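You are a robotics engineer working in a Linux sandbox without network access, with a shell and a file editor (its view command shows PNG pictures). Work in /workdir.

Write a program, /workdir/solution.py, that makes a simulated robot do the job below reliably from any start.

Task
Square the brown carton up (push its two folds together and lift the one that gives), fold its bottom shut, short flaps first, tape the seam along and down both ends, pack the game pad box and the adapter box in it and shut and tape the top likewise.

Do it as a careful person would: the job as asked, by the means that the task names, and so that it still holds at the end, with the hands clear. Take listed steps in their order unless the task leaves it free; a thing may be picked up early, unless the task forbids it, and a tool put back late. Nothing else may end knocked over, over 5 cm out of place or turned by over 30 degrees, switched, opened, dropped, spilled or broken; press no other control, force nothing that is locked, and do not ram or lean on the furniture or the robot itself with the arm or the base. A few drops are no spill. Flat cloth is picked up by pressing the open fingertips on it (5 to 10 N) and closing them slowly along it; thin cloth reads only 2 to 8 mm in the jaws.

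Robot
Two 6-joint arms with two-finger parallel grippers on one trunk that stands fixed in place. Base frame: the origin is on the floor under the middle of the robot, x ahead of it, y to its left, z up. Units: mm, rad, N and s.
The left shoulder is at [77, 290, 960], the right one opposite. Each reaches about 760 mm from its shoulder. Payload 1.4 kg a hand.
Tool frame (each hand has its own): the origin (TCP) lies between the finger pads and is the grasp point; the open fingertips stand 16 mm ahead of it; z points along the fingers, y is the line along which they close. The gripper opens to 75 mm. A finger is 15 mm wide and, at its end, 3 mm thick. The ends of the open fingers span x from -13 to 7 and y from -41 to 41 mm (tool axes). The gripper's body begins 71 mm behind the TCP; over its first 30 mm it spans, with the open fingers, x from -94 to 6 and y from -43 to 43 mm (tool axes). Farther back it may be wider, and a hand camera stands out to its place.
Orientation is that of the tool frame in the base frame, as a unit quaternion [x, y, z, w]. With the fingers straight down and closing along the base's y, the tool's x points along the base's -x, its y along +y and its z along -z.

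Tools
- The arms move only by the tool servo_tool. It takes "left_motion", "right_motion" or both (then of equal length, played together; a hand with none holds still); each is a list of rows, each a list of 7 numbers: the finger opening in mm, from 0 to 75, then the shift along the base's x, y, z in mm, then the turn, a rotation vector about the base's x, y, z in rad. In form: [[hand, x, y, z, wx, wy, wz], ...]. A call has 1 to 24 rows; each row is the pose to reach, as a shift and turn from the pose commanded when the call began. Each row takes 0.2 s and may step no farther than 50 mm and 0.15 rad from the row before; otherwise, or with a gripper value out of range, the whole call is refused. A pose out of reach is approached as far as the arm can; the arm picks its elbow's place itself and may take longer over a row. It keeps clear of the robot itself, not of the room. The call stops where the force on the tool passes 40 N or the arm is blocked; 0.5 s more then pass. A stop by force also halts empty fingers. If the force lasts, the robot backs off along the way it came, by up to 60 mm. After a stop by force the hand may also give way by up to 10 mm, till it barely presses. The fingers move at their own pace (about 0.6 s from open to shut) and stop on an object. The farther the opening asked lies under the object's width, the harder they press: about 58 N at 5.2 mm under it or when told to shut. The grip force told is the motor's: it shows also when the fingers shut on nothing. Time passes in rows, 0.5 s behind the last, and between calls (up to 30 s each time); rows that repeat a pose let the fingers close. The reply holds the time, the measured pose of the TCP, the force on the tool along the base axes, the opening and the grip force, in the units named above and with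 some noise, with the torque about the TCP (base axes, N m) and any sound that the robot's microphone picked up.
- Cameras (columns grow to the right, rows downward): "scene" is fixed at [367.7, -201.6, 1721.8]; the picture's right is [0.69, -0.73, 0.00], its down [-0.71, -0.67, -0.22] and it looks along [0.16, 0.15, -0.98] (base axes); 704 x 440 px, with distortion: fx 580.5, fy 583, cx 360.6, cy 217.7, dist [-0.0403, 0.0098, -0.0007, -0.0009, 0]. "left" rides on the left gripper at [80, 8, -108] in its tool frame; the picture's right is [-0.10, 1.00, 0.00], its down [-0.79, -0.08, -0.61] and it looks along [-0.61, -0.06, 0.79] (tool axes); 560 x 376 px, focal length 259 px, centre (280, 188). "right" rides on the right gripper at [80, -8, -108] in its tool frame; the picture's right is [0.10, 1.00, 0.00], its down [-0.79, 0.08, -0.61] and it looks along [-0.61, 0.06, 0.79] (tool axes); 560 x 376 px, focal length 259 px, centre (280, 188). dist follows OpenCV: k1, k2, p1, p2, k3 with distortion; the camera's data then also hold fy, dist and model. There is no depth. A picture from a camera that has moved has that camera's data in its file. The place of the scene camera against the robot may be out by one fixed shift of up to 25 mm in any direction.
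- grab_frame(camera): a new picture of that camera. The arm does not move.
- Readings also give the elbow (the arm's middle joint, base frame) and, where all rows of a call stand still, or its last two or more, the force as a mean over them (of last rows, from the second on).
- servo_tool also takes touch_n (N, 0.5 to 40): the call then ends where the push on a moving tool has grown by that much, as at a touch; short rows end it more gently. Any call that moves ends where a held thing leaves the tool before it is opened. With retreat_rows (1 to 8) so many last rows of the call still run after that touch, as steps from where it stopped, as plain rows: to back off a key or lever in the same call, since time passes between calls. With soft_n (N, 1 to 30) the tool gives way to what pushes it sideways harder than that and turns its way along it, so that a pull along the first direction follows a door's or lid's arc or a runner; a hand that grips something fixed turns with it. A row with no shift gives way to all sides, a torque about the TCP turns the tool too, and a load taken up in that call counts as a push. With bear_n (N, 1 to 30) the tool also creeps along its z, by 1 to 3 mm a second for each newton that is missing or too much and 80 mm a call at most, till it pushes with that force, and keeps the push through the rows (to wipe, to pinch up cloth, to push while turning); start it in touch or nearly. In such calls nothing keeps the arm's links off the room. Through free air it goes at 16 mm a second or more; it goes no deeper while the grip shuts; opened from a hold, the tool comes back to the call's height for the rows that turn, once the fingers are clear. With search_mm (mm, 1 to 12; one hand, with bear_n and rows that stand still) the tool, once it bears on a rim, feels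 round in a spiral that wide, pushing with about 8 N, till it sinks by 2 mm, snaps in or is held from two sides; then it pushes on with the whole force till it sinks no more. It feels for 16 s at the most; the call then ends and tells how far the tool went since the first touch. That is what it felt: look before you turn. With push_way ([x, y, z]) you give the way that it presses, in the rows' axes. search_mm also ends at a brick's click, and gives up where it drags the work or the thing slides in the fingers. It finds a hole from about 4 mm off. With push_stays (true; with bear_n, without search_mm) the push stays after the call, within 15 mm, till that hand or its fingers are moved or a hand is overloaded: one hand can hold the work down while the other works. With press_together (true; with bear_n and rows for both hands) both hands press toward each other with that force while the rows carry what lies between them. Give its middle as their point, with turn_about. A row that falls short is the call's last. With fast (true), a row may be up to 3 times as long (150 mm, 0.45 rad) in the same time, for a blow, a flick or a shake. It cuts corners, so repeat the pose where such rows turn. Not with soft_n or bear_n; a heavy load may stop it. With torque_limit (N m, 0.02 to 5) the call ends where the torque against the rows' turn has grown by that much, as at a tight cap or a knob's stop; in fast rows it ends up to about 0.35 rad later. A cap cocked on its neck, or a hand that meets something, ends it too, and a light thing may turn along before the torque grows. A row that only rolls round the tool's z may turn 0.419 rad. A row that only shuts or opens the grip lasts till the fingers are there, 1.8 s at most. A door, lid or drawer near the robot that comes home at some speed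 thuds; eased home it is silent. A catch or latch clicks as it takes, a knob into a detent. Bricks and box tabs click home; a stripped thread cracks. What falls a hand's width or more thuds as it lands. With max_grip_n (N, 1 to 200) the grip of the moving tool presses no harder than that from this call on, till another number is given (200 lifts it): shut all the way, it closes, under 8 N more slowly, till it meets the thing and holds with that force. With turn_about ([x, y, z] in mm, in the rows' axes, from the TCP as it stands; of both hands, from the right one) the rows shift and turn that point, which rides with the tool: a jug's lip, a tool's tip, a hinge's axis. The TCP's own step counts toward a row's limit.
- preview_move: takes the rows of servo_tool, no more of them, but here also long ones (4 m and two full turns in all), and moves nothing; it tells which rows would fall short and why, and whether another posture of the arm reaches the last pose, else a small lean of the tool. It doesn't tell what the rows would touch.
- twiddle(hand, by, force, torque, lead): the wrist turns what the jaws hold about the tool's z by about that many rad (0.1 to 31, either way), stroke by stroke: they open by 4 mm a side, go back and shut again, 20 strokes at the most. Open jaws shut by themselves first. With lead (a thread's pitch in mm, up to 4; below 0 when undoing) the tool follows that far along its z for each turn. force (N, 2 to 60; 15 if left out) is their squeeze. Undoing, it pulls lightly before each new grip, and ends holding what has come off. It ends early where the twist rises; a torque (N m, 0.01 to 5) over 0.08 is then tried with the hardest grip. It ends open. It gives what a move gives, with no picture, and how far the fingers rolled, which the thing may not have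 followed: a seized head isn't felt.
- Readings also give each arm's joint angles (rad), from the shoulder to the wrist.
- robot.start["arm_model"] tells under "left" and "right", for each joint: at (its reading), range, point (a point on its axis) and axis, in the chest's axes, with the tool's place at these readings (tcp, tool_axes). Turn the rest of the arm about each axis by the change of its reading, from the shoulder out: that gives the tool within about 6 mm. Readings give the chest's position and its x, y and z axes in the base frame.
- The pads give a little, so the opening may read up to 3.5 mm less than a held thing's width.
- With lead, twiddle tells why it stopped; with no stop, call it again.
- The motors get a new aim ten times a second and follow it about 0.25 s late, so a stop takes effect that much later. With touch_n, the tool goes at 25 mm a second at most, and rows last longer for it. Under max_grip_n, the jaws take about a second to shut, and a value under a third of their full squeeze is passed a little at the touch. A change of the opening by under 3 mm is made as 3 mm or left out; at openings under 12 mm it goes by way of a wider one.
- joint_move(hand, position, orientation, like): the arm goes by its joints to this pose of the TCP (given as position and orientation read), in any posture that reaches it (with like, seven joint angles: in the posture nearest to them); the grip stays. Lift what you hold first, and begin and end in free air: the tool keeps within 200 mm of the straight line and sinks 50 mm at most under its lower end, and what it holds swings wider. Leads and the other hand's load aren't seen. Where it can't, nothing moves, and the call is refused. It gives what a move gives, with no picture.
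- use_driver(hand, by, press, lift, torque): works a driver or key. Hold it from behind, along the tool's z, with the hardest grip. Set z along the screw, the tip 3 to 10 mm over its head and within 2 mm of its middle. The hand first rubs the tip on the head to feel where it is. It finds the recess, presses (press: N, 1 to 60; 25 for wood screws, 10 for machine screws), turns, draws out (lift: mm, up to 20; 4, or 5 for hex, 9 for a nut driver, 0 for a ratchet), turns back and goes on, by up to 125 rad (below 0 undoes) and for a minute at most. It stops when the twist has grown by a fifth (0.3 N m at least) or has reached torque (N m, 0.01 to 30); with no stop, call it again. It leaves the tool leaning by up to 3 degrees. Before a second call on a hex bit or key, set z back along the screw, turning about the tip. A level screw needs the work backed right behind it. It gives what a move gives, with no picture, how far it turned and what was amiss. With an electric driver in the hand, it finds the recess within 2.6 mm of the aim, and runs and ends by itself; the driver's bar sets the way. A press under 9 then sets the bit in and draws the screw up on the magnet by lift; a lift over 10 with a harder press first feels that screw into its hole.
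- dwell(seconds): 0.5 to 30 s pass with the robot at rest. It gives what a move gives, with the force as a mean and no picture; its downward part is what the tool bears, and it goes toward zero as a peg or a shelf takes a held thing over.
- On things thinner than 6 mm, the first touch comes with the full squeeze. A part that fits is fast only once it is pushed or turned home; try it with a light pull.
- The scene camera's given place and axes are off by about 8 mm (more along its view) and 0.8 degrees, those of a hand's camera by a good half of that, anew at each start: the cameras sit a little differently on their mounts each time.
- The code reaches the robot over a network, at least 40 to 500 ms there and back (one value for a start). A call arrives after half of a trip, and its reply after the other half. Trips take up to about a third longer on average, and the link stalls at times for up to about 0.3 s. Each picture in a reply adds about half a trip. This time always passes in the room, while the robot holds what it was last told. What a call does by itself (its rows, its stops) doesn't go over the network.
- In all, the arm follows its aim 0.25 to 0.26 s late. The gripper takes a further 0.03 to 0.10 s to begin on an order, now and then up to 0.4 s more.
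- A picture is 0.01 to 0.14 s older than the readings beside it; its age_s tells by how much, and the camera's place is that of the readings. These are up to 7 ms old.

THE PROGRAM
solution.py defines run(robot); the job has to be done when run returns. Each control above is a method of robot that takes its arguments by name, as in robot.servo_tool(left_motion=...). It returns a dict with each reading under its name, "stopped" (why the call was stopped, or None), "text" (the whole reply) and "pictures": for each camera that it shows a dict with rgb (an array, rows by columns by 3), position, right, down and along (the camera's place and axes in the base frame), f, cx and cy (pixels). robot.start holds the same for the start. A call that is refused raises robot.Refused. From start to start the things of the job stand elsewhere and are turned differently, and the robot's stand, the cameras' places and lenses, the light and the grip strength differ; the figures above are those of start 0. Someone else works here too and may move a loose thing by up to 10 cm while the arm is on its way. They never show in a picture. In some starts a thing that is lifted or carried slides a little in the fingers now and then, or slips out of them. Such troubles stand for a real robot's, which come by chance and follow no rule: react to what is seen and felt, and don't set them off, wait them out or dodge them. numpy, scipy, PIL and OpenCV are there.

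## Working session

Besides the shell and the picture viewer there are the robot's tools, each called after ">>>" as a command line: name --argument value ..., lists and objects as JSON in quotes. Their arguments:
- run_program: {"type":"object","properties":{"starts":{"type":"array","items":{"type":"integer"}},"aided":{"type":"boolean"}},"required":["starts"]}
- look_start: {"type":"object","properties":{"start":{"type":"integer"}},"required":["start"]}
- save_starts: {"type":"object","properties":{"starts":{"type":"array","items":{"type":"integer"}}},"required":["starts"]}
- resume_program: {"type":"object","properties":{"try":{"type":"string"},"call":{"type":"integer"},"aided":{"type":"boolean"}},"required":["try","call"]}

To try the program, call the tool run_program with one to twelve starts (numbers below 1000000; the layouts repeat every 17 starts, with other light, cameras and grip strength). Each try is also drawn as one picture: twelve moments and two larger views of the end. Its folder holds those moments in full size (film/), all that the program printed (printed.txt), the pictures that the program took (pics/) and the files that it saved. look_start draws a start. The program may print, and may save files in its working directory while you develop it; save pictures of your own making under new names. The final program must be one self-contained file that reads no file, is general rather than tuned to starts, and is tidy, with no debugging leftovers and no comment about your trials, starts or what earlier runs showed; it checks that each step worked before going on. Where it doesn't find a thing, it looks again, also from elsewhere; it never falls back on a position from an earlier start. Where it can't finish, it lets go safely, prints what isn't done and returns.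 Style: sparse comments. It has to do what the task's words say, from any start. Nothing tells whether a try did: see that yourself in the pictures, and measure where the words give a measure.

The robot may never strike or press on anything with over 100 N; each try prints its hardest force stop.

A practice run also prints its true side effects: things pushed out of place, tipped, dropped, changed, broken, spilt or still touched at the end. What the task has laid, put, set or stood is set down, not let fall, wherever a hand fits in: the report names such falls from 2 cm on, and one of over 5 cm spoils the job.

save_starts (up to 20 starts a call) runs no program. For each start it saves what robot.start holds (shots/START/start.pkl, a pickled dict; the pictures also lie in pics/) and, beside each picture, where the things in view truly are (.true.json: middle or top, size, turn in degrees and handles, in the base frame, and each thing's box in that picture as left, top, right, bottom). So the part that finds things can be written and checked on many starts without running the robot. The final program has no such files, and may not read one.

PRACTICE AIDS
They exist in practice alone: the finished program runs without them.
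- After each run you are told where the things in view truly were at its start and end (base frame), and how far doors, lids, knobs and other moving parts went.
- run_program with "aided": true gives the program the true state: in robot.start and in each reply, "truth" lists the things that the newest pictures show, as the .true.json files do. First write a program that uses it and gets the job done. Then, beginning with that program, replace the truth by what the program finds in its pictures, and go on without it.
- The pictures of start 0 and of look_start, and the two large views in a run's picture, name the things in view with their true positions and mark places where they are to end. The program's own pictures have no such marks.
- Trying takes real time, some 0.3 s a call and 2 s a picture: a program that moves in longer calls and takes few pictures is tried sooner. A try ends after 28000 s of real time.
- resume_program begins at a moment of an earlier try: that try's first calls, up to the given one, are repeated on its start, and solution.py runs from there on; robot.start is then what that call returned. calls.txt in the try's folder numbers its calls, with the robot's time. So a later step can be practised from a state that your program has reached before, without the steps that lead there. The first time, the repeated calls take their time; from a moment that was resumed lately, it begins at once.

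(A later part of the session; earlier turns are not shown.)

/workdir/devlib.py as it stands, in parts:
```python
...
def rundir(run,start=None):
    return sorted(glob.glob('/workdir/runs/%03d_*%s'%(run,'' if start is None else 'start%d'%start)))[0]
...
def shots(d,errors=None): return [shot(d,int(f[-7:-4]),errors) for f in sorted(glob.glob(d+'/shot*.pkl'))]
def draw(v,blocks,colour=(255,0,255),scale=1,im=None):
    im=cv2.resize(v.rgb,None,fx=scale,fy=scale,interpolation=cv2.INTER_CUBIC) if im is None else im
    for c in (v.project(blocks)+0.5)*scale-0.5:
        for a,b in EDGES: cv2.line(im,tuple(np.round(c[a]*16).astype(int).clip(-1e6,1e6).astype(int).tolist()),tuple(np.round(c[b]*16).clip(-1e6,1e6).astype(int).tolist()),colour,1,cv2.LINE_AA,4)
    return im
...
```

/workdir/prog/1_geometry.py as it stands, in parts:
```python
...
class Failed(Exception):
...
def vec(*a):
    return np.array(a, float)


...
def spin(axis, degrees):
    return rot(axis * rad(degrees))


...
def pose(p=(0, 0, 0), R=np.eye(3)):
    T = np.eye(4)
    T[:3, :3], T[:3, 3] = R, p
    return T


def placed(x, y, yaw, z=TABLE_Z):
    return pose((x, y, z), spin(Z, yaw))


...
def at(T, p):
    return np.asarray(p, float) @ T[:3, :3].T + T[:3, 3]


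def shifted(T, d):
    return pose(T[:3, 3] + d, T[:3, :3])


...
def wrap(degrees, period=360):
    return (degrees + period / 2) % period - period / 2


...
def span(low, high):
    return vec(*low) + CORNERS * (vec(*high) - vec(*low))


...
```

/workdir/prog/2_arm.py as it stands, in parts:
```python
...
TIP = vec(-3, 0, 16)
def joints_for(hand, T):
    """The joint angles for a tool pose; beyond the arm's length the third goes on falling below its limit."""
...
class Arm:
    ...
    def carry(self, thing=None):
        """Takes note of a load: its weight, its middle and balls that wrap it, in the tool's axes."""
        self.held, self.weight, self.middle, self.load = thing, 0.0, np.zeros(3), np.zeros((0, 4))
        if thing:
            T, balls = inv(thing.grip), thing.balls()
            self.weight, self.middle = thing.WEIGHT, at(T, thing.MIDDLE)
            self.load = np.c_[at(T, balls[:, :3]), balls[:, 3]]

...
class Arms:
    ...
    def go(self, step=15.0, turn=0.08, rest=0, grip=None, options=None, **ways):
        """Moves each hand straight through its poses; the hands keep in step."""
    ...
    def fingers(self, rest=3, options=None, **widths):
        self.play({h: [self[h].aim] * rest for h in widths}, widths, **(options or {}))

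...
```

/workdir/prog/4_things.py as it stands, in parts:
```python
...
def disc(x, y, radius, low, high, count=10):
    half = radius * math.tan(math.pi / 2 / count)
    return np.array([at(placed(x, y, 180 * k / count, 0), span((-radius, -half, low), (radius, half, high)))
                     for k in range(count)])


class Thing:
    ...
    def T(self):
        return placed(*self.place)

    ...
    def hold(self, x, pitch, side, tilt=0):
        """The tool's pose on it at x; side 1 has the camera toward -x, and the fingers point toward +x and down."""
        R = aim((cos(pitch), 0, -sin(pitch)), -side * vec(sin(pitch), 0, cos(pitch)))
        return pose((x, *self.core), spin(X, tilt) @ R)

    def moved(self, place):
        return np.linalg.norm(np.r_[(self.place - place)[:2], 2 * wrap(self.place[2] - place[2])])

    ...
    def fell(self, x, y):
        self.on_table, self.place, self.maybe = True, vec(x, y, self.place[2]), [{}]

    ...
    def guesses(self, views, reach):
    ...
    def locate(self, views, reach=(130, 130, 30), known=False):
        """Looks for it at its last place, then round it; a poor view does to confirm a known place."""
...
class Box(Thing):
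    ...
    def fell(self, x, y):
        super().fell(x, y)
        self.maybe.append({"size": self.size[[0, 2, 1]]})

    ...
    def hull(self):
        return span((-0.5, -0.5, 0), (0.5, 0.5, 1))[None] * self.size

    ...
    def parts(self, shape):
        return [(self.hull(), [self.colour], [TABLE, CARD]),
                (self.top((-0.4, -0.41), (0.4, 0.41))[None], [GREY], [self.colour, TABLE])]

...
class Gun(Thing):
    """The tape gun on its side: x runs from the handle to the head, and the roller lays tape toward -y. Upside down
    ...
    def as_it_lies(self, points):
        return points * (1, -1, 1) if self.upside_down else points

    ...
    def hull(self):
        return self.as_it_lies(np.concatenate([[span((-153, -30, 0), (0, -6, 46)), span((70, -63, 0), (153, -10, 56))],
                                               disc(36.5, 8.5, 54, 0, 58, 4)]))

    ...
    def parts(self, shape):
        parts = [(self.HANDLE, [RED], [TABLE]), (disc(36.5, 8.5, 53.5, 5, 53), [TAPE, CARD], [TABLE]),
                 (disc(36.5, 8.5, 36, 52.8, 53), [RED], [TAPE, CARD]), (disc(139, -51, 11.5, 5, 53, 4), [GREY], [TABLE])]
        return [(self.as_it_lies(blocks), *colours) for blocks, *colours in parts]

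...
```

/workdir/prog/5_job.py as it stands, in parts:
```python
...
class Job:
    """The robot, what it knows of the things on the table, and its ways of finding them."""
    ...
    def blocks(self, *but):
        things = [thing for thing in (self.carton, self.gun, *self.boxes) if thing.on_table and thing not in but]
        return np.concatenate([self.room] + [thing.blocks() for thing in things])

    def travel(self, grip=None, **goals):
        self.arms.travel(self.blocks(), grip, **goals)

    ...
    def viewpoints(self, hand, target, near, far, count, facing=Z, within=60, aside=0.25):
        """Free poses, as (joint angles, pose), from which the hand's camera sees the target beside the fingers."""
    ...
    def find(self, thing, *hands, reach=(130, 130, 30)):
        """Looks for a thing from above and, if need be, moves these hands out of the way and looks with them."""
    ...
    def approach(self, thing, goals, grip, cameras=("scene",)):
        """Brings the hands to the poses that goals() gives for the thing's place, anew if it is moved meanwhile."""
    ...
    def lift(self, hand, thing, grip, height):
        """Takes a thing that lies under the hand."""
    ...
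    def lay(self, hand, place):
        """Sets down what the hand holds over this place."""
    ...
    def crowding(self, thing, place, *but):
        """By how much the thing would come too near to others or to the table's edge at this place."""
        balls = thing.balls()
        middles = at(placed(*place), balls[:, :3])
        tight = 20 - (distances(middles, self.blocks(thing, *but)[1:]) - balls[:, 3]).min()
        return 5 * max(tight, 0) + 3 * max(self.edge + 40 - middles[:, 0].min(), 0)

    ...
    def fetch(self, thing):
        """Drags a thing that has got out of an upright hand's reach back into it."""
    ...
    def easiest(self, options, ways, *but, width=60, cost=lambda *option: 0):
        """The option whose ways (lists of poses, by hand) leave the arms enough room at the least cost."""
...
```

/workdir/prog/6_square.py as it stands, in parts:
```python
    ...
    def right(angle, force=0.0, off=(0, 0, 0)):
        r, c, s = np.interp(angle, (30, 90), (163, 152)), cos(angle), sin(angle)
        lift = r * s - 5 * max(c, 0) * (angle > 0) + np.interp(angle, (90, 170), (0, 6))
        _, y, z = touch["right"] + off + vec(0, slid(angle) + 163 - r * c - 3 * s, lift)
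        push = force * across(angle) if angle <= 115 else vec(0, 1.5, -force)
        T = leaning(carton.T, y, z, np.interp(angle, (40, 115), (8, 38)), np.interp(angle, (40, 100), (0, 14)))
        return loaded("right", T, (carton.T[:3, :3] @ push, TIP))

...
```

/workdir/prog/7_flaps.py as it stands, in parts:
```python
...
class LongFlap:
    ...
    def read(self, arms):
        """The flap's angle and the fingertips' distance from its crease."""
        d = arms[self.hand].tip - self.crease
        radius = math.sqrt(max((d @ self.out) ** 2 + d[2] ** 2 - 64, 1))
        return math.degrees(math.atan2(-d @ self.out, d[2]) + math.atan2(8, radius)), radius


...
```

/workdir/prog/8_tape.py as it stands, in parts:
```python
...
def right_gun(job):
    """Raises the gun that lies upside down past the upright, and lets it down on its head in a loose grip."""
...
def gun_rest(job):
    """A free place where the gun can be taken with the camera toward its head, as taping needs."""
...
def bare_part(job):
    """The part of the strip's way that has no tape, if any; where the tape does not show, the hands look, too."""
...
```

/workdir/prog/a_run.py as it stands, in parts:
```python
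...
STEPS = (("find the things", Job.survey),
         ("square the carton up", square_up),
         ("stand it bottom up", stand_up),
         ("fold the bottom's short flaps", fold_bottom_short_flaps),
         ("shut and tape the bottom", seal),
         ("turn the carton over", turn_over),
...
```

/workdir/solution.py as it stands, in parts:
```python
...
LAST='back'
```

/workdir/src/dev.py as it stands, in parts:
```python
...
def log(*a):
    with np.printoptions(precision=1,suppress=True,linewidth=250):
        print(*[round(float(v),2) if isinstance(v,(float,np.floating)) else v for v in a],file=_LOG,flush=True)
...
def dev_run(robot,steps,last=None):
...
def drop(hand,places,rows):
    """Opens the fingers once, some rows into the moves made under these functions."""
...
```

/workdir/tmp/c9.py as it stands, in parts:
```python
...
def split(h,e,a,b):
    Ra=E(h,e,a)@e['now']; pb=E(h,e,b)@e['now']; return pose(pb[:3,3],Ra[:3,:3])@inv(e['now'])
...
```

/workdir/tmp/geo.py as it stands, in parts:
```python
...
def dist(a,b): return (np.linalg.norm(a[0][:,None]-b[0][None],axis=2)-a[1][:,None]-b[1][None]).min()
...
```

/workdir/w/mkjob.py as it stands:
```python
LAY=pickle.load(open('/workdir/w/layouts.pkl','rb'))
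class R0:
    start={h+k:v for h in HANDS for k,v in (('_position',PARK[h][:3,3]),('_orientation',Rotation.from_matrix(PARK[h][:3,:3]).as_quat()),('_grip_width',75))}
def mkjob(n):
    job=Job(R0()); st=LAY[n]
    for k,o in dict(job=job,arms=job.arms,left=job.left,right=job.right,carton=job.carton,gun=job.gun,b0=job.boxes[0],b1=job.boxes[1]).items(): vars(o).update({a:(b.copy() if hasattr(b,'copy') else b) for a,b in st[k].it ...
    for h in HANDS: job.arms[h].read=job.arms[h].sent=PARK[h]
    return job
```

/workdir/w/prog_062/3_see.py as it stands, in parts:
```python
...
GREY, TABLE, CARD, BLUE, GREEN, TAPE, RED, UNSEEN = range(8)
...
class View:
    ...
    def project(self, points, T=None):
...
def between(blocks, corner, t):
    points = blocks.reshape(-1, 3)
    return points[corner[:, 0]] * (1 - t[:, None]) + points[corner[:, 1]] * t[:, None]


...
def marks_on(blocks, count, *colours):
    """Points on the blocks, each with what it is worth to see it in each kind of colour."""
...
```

```bash
cd /workdir && ./ed <<'E'
between('8','def right_gun(job):','def gun_rest(','''def right_gun(job):
    """Raises the gun that lies upside down past the upright, and lets it down on its head in a loose grip."""
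    arms, gun = job.arms, job.gun
    grip = gun.hold(-118, 50, -1)

    def lowered(place, angle):
        G = placed(*place) @ pose(153 * X, spin(Y, angle)) @ pose((-153, 0, 58), spin(X, 180))
        return pose(at(G, grip[:3, 3]), spin(G[:3, 1], 2.3 * (angle - 50)) @ (G @ grip)[:3, :3])

    def way(*place):
        return {"right": [shifted(lowered(place, 50), 30 * Z), *(lowered(place, angle) for angle in range(50, -1, -10))]}

    place = vec(*job.easiest(product(range(450, 541, 30), (-520, -490, -460), (-30, -10, 10)), way, gun,
                             cost=lambda *p: (math.dist(p, (480, -490, 10)) + job.crowding(gun, p)) / 1000))
    above, down, *arc = way(*place)["right"]
    job.approach(gun, lambda: {"right": shifted(gun.T @ grip, 75 * Z)}, {"right": 55}, ("scene", "right"))
    job.lift("right", gun, grip, 110)
    job.travel(right=above)
    arms.go(step=8, rest=2, right=down)
    log('  flip', arms.right.tip - at(down, TIP), arms.right.width)
    job.right.carry()
    gun.place = place
    gun.fell(*place[:2])
    arms.fingers(right=0, options={"max_grip_n": 12})
    arms.go(step=8, turn=0.07, rest=2, right=arc)
    log('  flipped', arms.right.tip - at(arc[-1], TIP), arms.right.width)
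    arms.fingers(right=55, options={"max_grip_n": 200})
    arms.go(right=shifted(arc[-1], 75 * Z))


def move_gun(job, goal, within):
    """Moves the gun across the table, in as many goes as the wrist needs, and onto its proper side."""
    gun, plan = job.gun, []

    def reached(share):
        end = gun_rest(job) - (0, 0, 18) if gun.upside_down else goal
        return gun.place + share * np.r_[(end - gun.place)[:2], wrap(end[2] - gun.place[2])]

    def above():
        job.fetch(gun)
        grips, whole = gun.grips(), reached(1) - gun.place

        def way(share, k):
            return {"right": [shifted(placed(*gun.place + t * share * whole) @ grips[k], z * Z)
                              for t, z in ((0, 75), (0, 0), (0.5, 20), (1, 0), (1, 75))]}

        share, k = job.easiest(product((1, 0.7, 0.45, 0.25), range(len(grips))), way, gun,
                               cost=lambda share, k: 0.3 * (1 - share) + k / 200)
        plan[:] = reached(share), grips[k]
        return {"right": way(share, k)["right"][0]}

    for _ in range(9):
        job.find(gun, "right")
        if gun.moved(reached(1)) > within:
            job.approach(gun, above, {"right": 55}, ("scene", "right"))
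            place, grip = plan
            job.lift("right", gun, grip, 20)
            job.arms.go(right=shifted(placed(*place) @ grip, 20 * Z), step=12, turn=0.07)
            job.lay("right", place)
        elif gun.upside_down:
            right_gun(job)
        else:
            return
    raise Failed("the tape gun does not get to its place")


''')
sub('4','self.hold(-64 - 6 * side, pitch, side) for pitch in (90, 80, 70, 60) for side in (1, -1)]',
 '''self.hold(-64 - 6 * side - 20 * self.upside_down, pitch, side)
                for pitch in (90, 80, 70, 60, 105) for side in (1, -1)]''')
sub('4','(-75, -105, -130)','(-90, -110, -130)')
sub('8','move_gun(job, gun_rest(job), 22)','move_gun(job, gun_rest(job), 20)')
E
./p <<'E'
exec(open('w/mkjob.py').read())
job=mkjob(0); gun=job.gun; gun.upside_down=True; grip = gun.hold(-118, 50, -1)
def lowered(place, angle):
    G = placed(*place) @ pose(153 * X, spin(Y, angle)) @ pose((-153, 0, 58), spin(X, 180))
    return pose(at(G, grip[:3, 3]), spin(G[:3, 1], 2.3 * (angle - 50)) @ (G @ grip)[:3, :3])
for a in (50,25,0): T=lowered((450,-480,-45),a); log(T[:3,3],T[:3,2]*100,np.degrees(joints_for('right',T)))
# the fit on the upside-down gun of 062/60 and the upright one of 67
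for s,c,p in ((60,253,(566,-351,55)),(67,221,(446,-504,55))):
    S=[v for v in shots(rundir(62,s)) if v.s['call']>c]
    sc=[v for v in S if v.camera=='scene'][-1]; R=[v for v in S if v.camera=='right'][1:5]
    for k in range(len(R)):
        g=Gun('g',p); g.fell(*p[:2]); _log=log; log=lambda *a:0
        ok=g.locate(R[max(k-1,0):k+1]+[sc]); log=_log; log(s,k,ok,g.place,g.upside_down)
E
```

```text
[ 441.2 -496.7  970.1] [ 70.7 -70.7  -0. ] [-16.7   8.2 150.9 -69.1 118.3  -0. ]
[ 382.2 -437.7  886.3] [ 59.6 -59.6 -53.7] [-12.9  -5.1 149.9 -17.9 116.6  18.6]
[ 353.8 -409.3  775. ] [ 29.9 -29.9 -90.6] [-17.8  18.  137.6   1.9 101.1  24.9]
   locate g ['right', 'scene'] [ 566. -351.   55.] shown 0.0 bare 1.0 unsure [12. 12.  6.] 0
   locate g ['right', 'scene'] [ 497.8 -588.2  127.6] shown 0.16 bare 0.0 unsure [2.3 2.6 4.4] 28
   locate g ['right', 'scene'] [ 566. -351.   55.] shown 0.0 bare 1.0 unsure [12. 12.  6.] 0
   locate g ['right', 'scene'] [ 810. -259.  -99.] shown 0.58 bare 0.0 unsure [12. 12.  6.] 0
60 0 False [ 566. -351.   55.] False
   locate g ['right', 'right', 'scene'] [ 566. -351.   55.] shown 0.0 bare 1.0 unsure [12. 12.  6.] 0
   locate g ['right', 'right', 'scene'] [ 506.1 -560.8  172.2] shown 0.18 bare 0.21 unsure [0.9 1.  1.3] 33
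   locate g ['right', 'right', 'scene'] [ 566. -351.   55.] shown 0.0 bare 1.0 unsure [12. 12.  6.] 0
   locate g ['right', 'right', 'scene'] [ 810. -261.  -97.] shown 0.56 bare 0.01 unsure [12. 12.  6.] 0
60 1 False [ 566. -351.   55.] False
   locate g ['right', 'right', 'scene'] [ 566. -351.   55.] shown 0.0 bare 1.0 unsure [12. 12.  6.] 0
   locate g ['right', 'right', 'scene'] [ 506.9 -557.2  178.2] shown 0.44 bare 0.19 unsure [1.2 0.9 0.8] 44
   locate g ['right', 'right', 'scene'] [ 566. -351.   55.] shown 0.0 bare 1.0 unsure [12. 12.  6.] 0
   locate g ['right', 'right', 'scene'] [ 806. -261.  -89.] shown 0.55 bare 0.0 unsure [12. 12.  6.] 0
60 2 True [ 506.9 -557.2  178.2] False
   locate g ['right', 'right', 'scene'] [ 566.9 -349.7   55.4] shown 0.0 bare 1.0 unsure [7.5 8.8 3.7] 4
   locate g ['right', 'right', 'scene'] [ 505.9 -555.1  180.4] shown 0.45 bare 0.12 unsure [0.9 1.  1.1] 41
   locate g ['right', 'right', 'scene'] [ 566. -351.   55.] shown 0.0 bare 1.0 unsure [12. 12.  6.] 0
   locate g ['right', 'right', 'scene'] [ 825.8 -273.6 -113. ] shown 0.52 bare 0.03 unsure [12.   4.3  6. ] 2
60 3 True [ 505.9 -555.1  180.4] False
   locate g ['right', 'scene'] [ 446.3 -511.7   50.5] shown 0.1 bare 0.64 unsure [12.   9.3  4. ] 2
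   locate g ['right', 'scene'] [ 524.4 -562.    81.7] shown 0.97 bare 0.0 unsure [0.6 0.8 0.5] 142
   locate g ['right', 'scene'] [ 447.6 -504.    54.8] shown 0.11 bare 0.62 unsure [11.6 12.   6. ] 0
   locate g ['right', 'scene'] [ 495.6 -737.2 -100.2] shown 0.69 bare 0.0 unsure [2.9 3.1 2. ] 40
67 0 True [ 524.4 -562.    81.7] False
   locate g ['right', 'right', 'scene'] [ 441.2 -512.5   60.5] shown 0.13 bare 0.77 unsure [11.4  4.2  2.4] 6
   locate g ['right', 'right', 'scene'] [ 524.5 -562.    81.9] shown 0.97 bare 0.0 unsure [0.6 0.7 0.5] 153
   locate g ['right', 'right', 'scene'] [ 447.6 -504.    54.8] shown 0.32 bare 0.6 unsure [11.6 12.   6. ] 0
   locate g ['right', 'right', 'scene'] [ 497.2 -738.1  -99.4] shown 0.69 bare 0.0 unsure [2.7 2.9 1.9] 49
67 1 True [ 524.5 -562.    81.9] False
   locate g ['right', 'right', 'scene'] [ 446.  -500.9   55.9] shown 0.08 bare 0.82 unsure [11.9  5.5  3.1] 5
   locate g ['right', 'right', 'scene'] [ 524.  -561.5   81.4] shown 0.97 bare 0.0 unsure [0.3 0.4 0.3] 204
   locate g ['right', 'right', 'scene'] [ 447.8 -504.5   54.4] shown 0.32 bare 0.63 unsure [9.  6.5 5.3] 4
   locate g ['right', 'right', 'scene'] [ 496.4 -735.5  -98.7] shown 0.68 bare 0.01 unsure [2.  2.9 1.4] 53
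67 2 True [ 524.  -561.5   81.4] False
   locate g ['right', 'right', 'scene'] [ 446.1 -502.8   55.6] shown 0.08 bare 0.8 unsure [12.   8.7  4.3] 4
   locate g ['right', 'right', 'scene'] [ 524.  -561.5   81.4] shown 0.97 bare 0.0 unsure [0.3 0.4 0.3] 206
   locate g ['right', 'right', 'scene'] [ 447.8 -504.5   54.4] shown 0.29 bare 0.65 unsure [9.  6.5 5.3] 4
   locate g ['right', 'right', 'scene'] [ 496.6 -735.9  -98.5] shown 0.68 bare 0.02 unsure [2.  2.7 1.4] 54
67 3 True [ 524.  -561.5   81.4] False
```

```bash
cd /workdir && ./ed <<'E'
between('4','''        yaws = np.linspace(30, 150, 18)''','''class Leaflet''','''        ring = [at(placed(36.5, 8.5, yaw, 0), span((39, -6, 52), (51, 6, 53))) for yaw in range(0, 360, 20)]
        if self.upside_down:
            marks = [([span((-152, -29.5, 15), (-55, -6.5, 43))], 28, RED), (ring[1:9], 24, TAPE),
                     ([span((-35, -28, 53), (100, -10, 54))], 10)]
        else:
            marks = [(self.HANDLE, 24, RED), (disc(36.5, 8.5, 32, 52, 53), 20, RED), (ring, 18, TAPE)]
        return np.vstack([marks_on(self.as_it_lies(np.array(blocks)), *more) for blocks, *more in marks])


''')
E
./p <<'E'
ims=[]
for s,c,p in ((60,253,(566,-351,55)),(67,221,(446,-504,55))):
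    S=[v for v in shots(rundir(62,s)) if v.s['call']>c]
    sc=[v for v in S if v.camera=='scene'][-1]; R=[v for v in S if v.camera=='right'][1:5]
    for k in range(len(R)):
        g=Gun('g',p); g.fell(*p[:2]); _log=log; out=[]; log=lambda *a:out.append(a)
        ok=g.locate(R[max(k-1,0):k+1]+[sc]); log=_log; log(s,k,ok,g.place,g.upside_down,*[(round(o[5],2),round(o[7],2),int(o[-1])) for o in out[1::2]])
        if s==60 and ok:
            im=draw(R[k],np.concatenate([at(g.T,b) for b,_,_ in g.parts(None)][:1]+[at(g.T,g.hull()[1:3])]),(255,0,255),3)
            for q in R[k].project(at(g.T,g.marks(None)[:,:3])): cv2.circle(im,tuple((q*3+1).astype(int).tolist()),2,(0,255,255),-1)
            c0=(R[k].project(at(g.T,(0,0,30)))*3).astype(int); im=cv2.copyMakeBorder(im,900,900,900,900,0); ims.append(im[c0[1]+650:c0[1]+1150,c0[0]+500:c0[0]+1300])
cv2.imwrite('tmp/a.png',np.hstack(ims[:2])[:,:,::-1])
E
```

```text
   locate g ['right', 'scene'] [ 566. -351.   55.] shown 0.0 bare 1.0 unsure [12. 12.  6.] 0
   locate g ['right', 'scene'] [ 497.8 -588.2  127.6] shown 0.16 bare 0.0 unsure [2.3 2.6 4.4] 28
   locate g ['right', 'scene'] [ 566. -351.   55.] shown 0.0 bare 1.0 unsure [12. 12.  6.] 0
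   locate g ['right', 'scene'] [ 816. -251. -109.] shown 0.26 bare 0.0 unsure [12. 12.  6.] 0
60 0 False [ 566. -351.   55.] False
   locate g ['right', 'right', 'scene'] [ 566. -351.   55.] shown 0.0 bare 1.0 unsure [12. 12.  6.] 0
   locate g ['right', 'right', 'scene'] [ 506.1 -560.8  172.2] shown 0.18 bare 0.21 unsure [0.9 1.  1.3] 33
   locate g ['right', 'right', 'scene'] [ 566. -351.   55.] shown 0.0 bare 1.0 unsure [12. 12.  6.] 0
   locate g ['right', 'right', 'scene'] [ 776.9 -260.2  -53. ] shown 0.32 bare 0.0 unsure [6.9 7.9 3.6] 17
60 1 False [ 566. -351.   55.] False
   locate g ['right', 'right', 'scene'] [ 566. -351.   55.] shown 0.0 bare 1.0 unsure [12. 12.  6.] 0
   locate g ['right', 'right', 'scene'] [ 506.9 -557.2  178.2] shown 0.44 bare 0.19 unsure [1.2 0.9 0.8] 44
   locate g ['right', 'right', 'scene'] [ 566. -351.   55.] shown 0.0 bare 1.0 unsure [12. 12.  6.] 0
   locate g ['right', 'right', 'scene'] [ 506.7 -558.1  201.9] shown 0.71 bare 0.14 unsure [0.9 0.7 0.6] 83
60 2 True [ 506.7 -558.1  201.9] True
   locate g ['right', 'right', 'scene'] [ 566.9 -349.7   55.4] shown 0.0 bare 1.0 unsure [7.5 8.8 3.7] 4
   locate g ['right', 'right', 'scene'] [ 505.9 -555.1  180.4] shown 0.45 bare 0.12 unsure [0.9 1.  1.1] 41
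   locate g ['right', 'right', 'scene'] [ 566. -351.   55.] shown 0.0 bare 1.0 unsure [12. 12.  6.] 0
   locate g ['right', 'right', 'scene'] [ 505.2 -559.5  202.2] shown 0.66 bare 0.05 unsure [0.9 0.9 0.6] 60
60 3 True [ 505.2 -559.5  202.2] True
   locate g ['right', 'scene'] [ 446.3 -511.7   50.5] shown 0.1 bare 0.64 unsure [12.   9.3  4. ] 2
   locate g ['right', 'scene'] [ 524.4 -562.    81.7] shown 0.97 bare 0.0 unsure [0.6 0.8 0.5] 142
   locate g ['right', 'scene'] [ 447.6 -504.    54.8] shown 0.19 bare 0.59 unsure [11.6 12.   6. ] 0
   locate g ['right', 'scene'] [ 520.3 -562.3  101.7] shown 0.63 bare 0.08 unsure [0.8 0.8 0.9] 106
67 0 True [ 524.4 -562.    81.7] False
   locate g ['right', 'right', 'scene'] [ 441.2 -512.5   60.5] shown 0.13 bare 0.77 unsure [11.4  4.2  2.4] 6
   locate g ['right', 'right', 'scene'] [ 524.5 -562.    81.9] shown 0.97 bare 0.0 unsure [0.6 0.7 0.5] 153
   locate g ['right', 'right', 'scene'] [ 447.6 -504.    54.8] shown 0.19 bare 0.67 unsure [11.6 12.   6. ] 0
   locate g ['right', 'right', 'scene'] [ 496.7 -762.6  -97.8] shown 0.44 bare 0.0 unsure [3.8 9.6 1.9] 44
67 1 True [ 524.5 -562.    81.9] False
   locate g ['right', 'right', 'scene'] [ 446.  -500.9   55.9] shown 0.08 bare 0.82 unsure [11.9  5.5  3.1] 5
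   locate g ['right', 'right', 'scene'] [ 524.  -561.5   81.4] shown 0.97 bare 0.0 unsure [0.3 0.4 0.3] 204
   locate g ['right', 'right', 'scene'] [ 447.8 -504.5   54.4] shown 0.16 bare 0.69 unsure [9.  6.5 5.3] 4
   locate g ['right', 'right', 'scene'] [ 496.5 -737.3  -98.8] shown 0.45 bare 0.01 unsure [2.  2.6 1.4] 55
67 2 True [ 524.  -561.5   81.4] False
   locate g ['right', 'right', 'scene'] [ 446.1 -502.8   55.6] shown 0.08 bare 0.8 unsure [12.   8.7  4.3] 4
   locate g ['right', 'right', 'scene'] [ 524.  -561.5   81.4] shown 0.97 bare 0.0 unsure [0.3 0.4 0.3] 206
   locate g ['right', 'right', 'scene'] [ 447.8 -504.5   54.4] shown 0.16 bare 0.69 unsure [9.  6.5 5.3] 4
   locate g ['right', 'right', 'scene'] [ 493.4 -755.9  -99.1] shown 0.44 bare 0.0 unsure [ 2.9 10.6  1.5] 49
67 3 True [ 524.  -561.5   81.4] False
```

View /workdir/tmp/a.png

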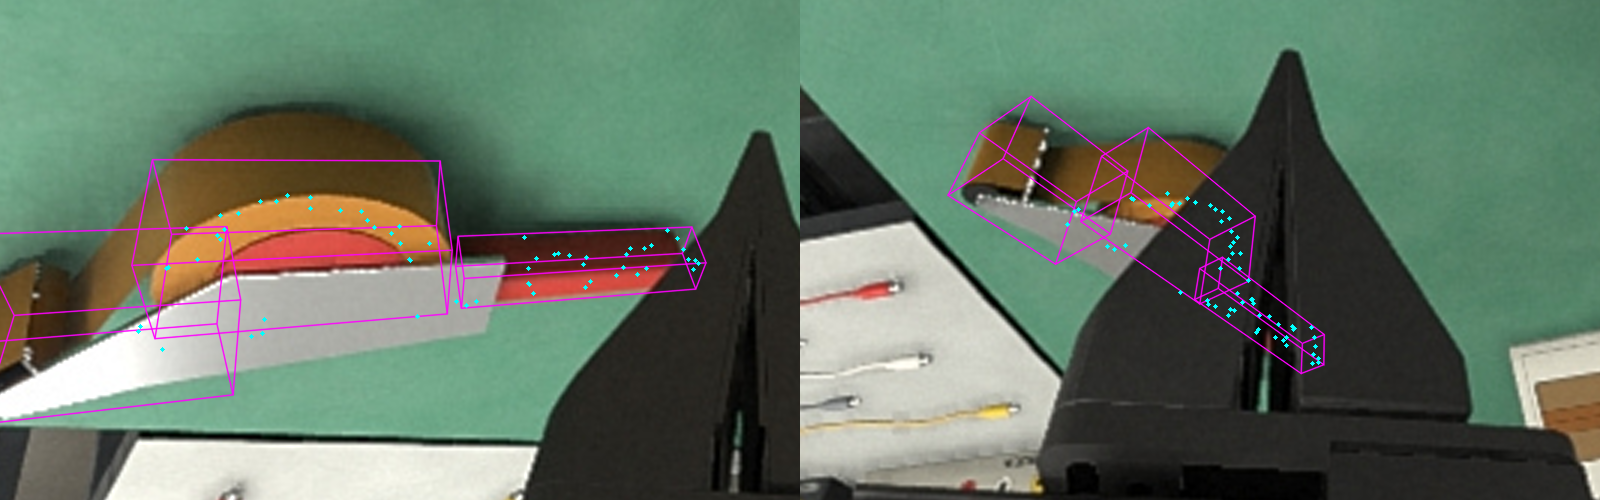

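```bash
cd /workdir && ./ed <<'E'
between('4','''        for other, matches, unsure, _ in self.guesses''','''            if matches >= 20 and known''','''        for other, matches, unsure, shown in self.guesses(views, reach):
            self.glimpse = other.place if matches >= 20 else None
            if matches >= 20 and (unsure < self.UNSURE).all() and (shown > 0.45 or not self.maybe):
                vars(self).update(vars(other))
                return True
''')
sub('4','    grip = home = None\n','    grip = home = glimpse = None\n')
sub('5','''        for h in hands * 4:
            for _, T in self.viewpoints(h, thing.blocks().mean((0, 1)), 300, 460, 1, within=45 if thing.maybe else 60):
''','''        for k, h in enumerate(hands * 5):
            place = thing.glimpse if k % 2 and thing.glimpse is not None else thing.place
            target = at(placed(*place), thing.hull().mean((0, 1)))
            for _, T in self.viewpoints(h, target, 300, 460, 1, within=45 if thing.maybe else 60):
''')
E
cat > src/t1.py <<'E'
DEV_STEPS=list(zip('survey square stand short seal turn pad adapter short2 seal2 back'.split(),[s for _,s in STEPS]))
RENAME=dict(lay='square',gun='seal',face='seal',insp='seal',face2='seal2',insp2='seal2')
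G=drop('right',['line_up','leave','set_aside'],(3,90)); B=drop('left',['put_in'],(8,36))
FAULTS=dict(seal=G,seal2=G,pad=B,adapter=B)
def run(robot):
    dev_run(robot,DEV_STEPS,LAST)
E
./mk back && ./dr square back 2 7 12
```

```text
# 2 t=738 calls=311 == square|!! game pad box 15 left -0.46|== seal2|!! room 270 right -7.62|!! room 271 right -3.69
# 7 t=732 calls=310 == square|!! game pad box 9 left -2.49|!! game pad box 10 left -0.61|== seal|!! arms 105 31.37|== seal2|!! arms 258 32.46
# 12 t=710 calls=302 
```

```bash
cd /workdir && V=1 W=100000 ./dr seal2 seal2 61:53 2>&1 | tr '|' '\n' | grep -n -B3 -A2 '!!' | cut -c1-150 | head -30; V=1 W=100000 ./dr square back 2 2>&1 | tr '|' '\n' | grep -B3 -A2 '!! room' | cut -c1-150
```

```text
lift tape gun [-0.1  0.1  0. ]
@-95,40 [ -0.  -94.9  40.1] [ 0.  -0.1 -4.6] 0
@-95,40 [ -0.1 -94.9  40.1] [ 0.  -0.1 -4.6] 0
!! room 270 right -7.62
@-143,-46 [  -0.1 -142.8  -46. ] [-0.   0.1 -4.6] 0
!! room 271 right -3.69
@-125,-46 [  -0.1 -124.8  -46. ] [-0.   0.1 -4.6] 0
@-125,-12 [  -0.1 -124.8  -11.9] [-0.   0.  -4.6] 0
```

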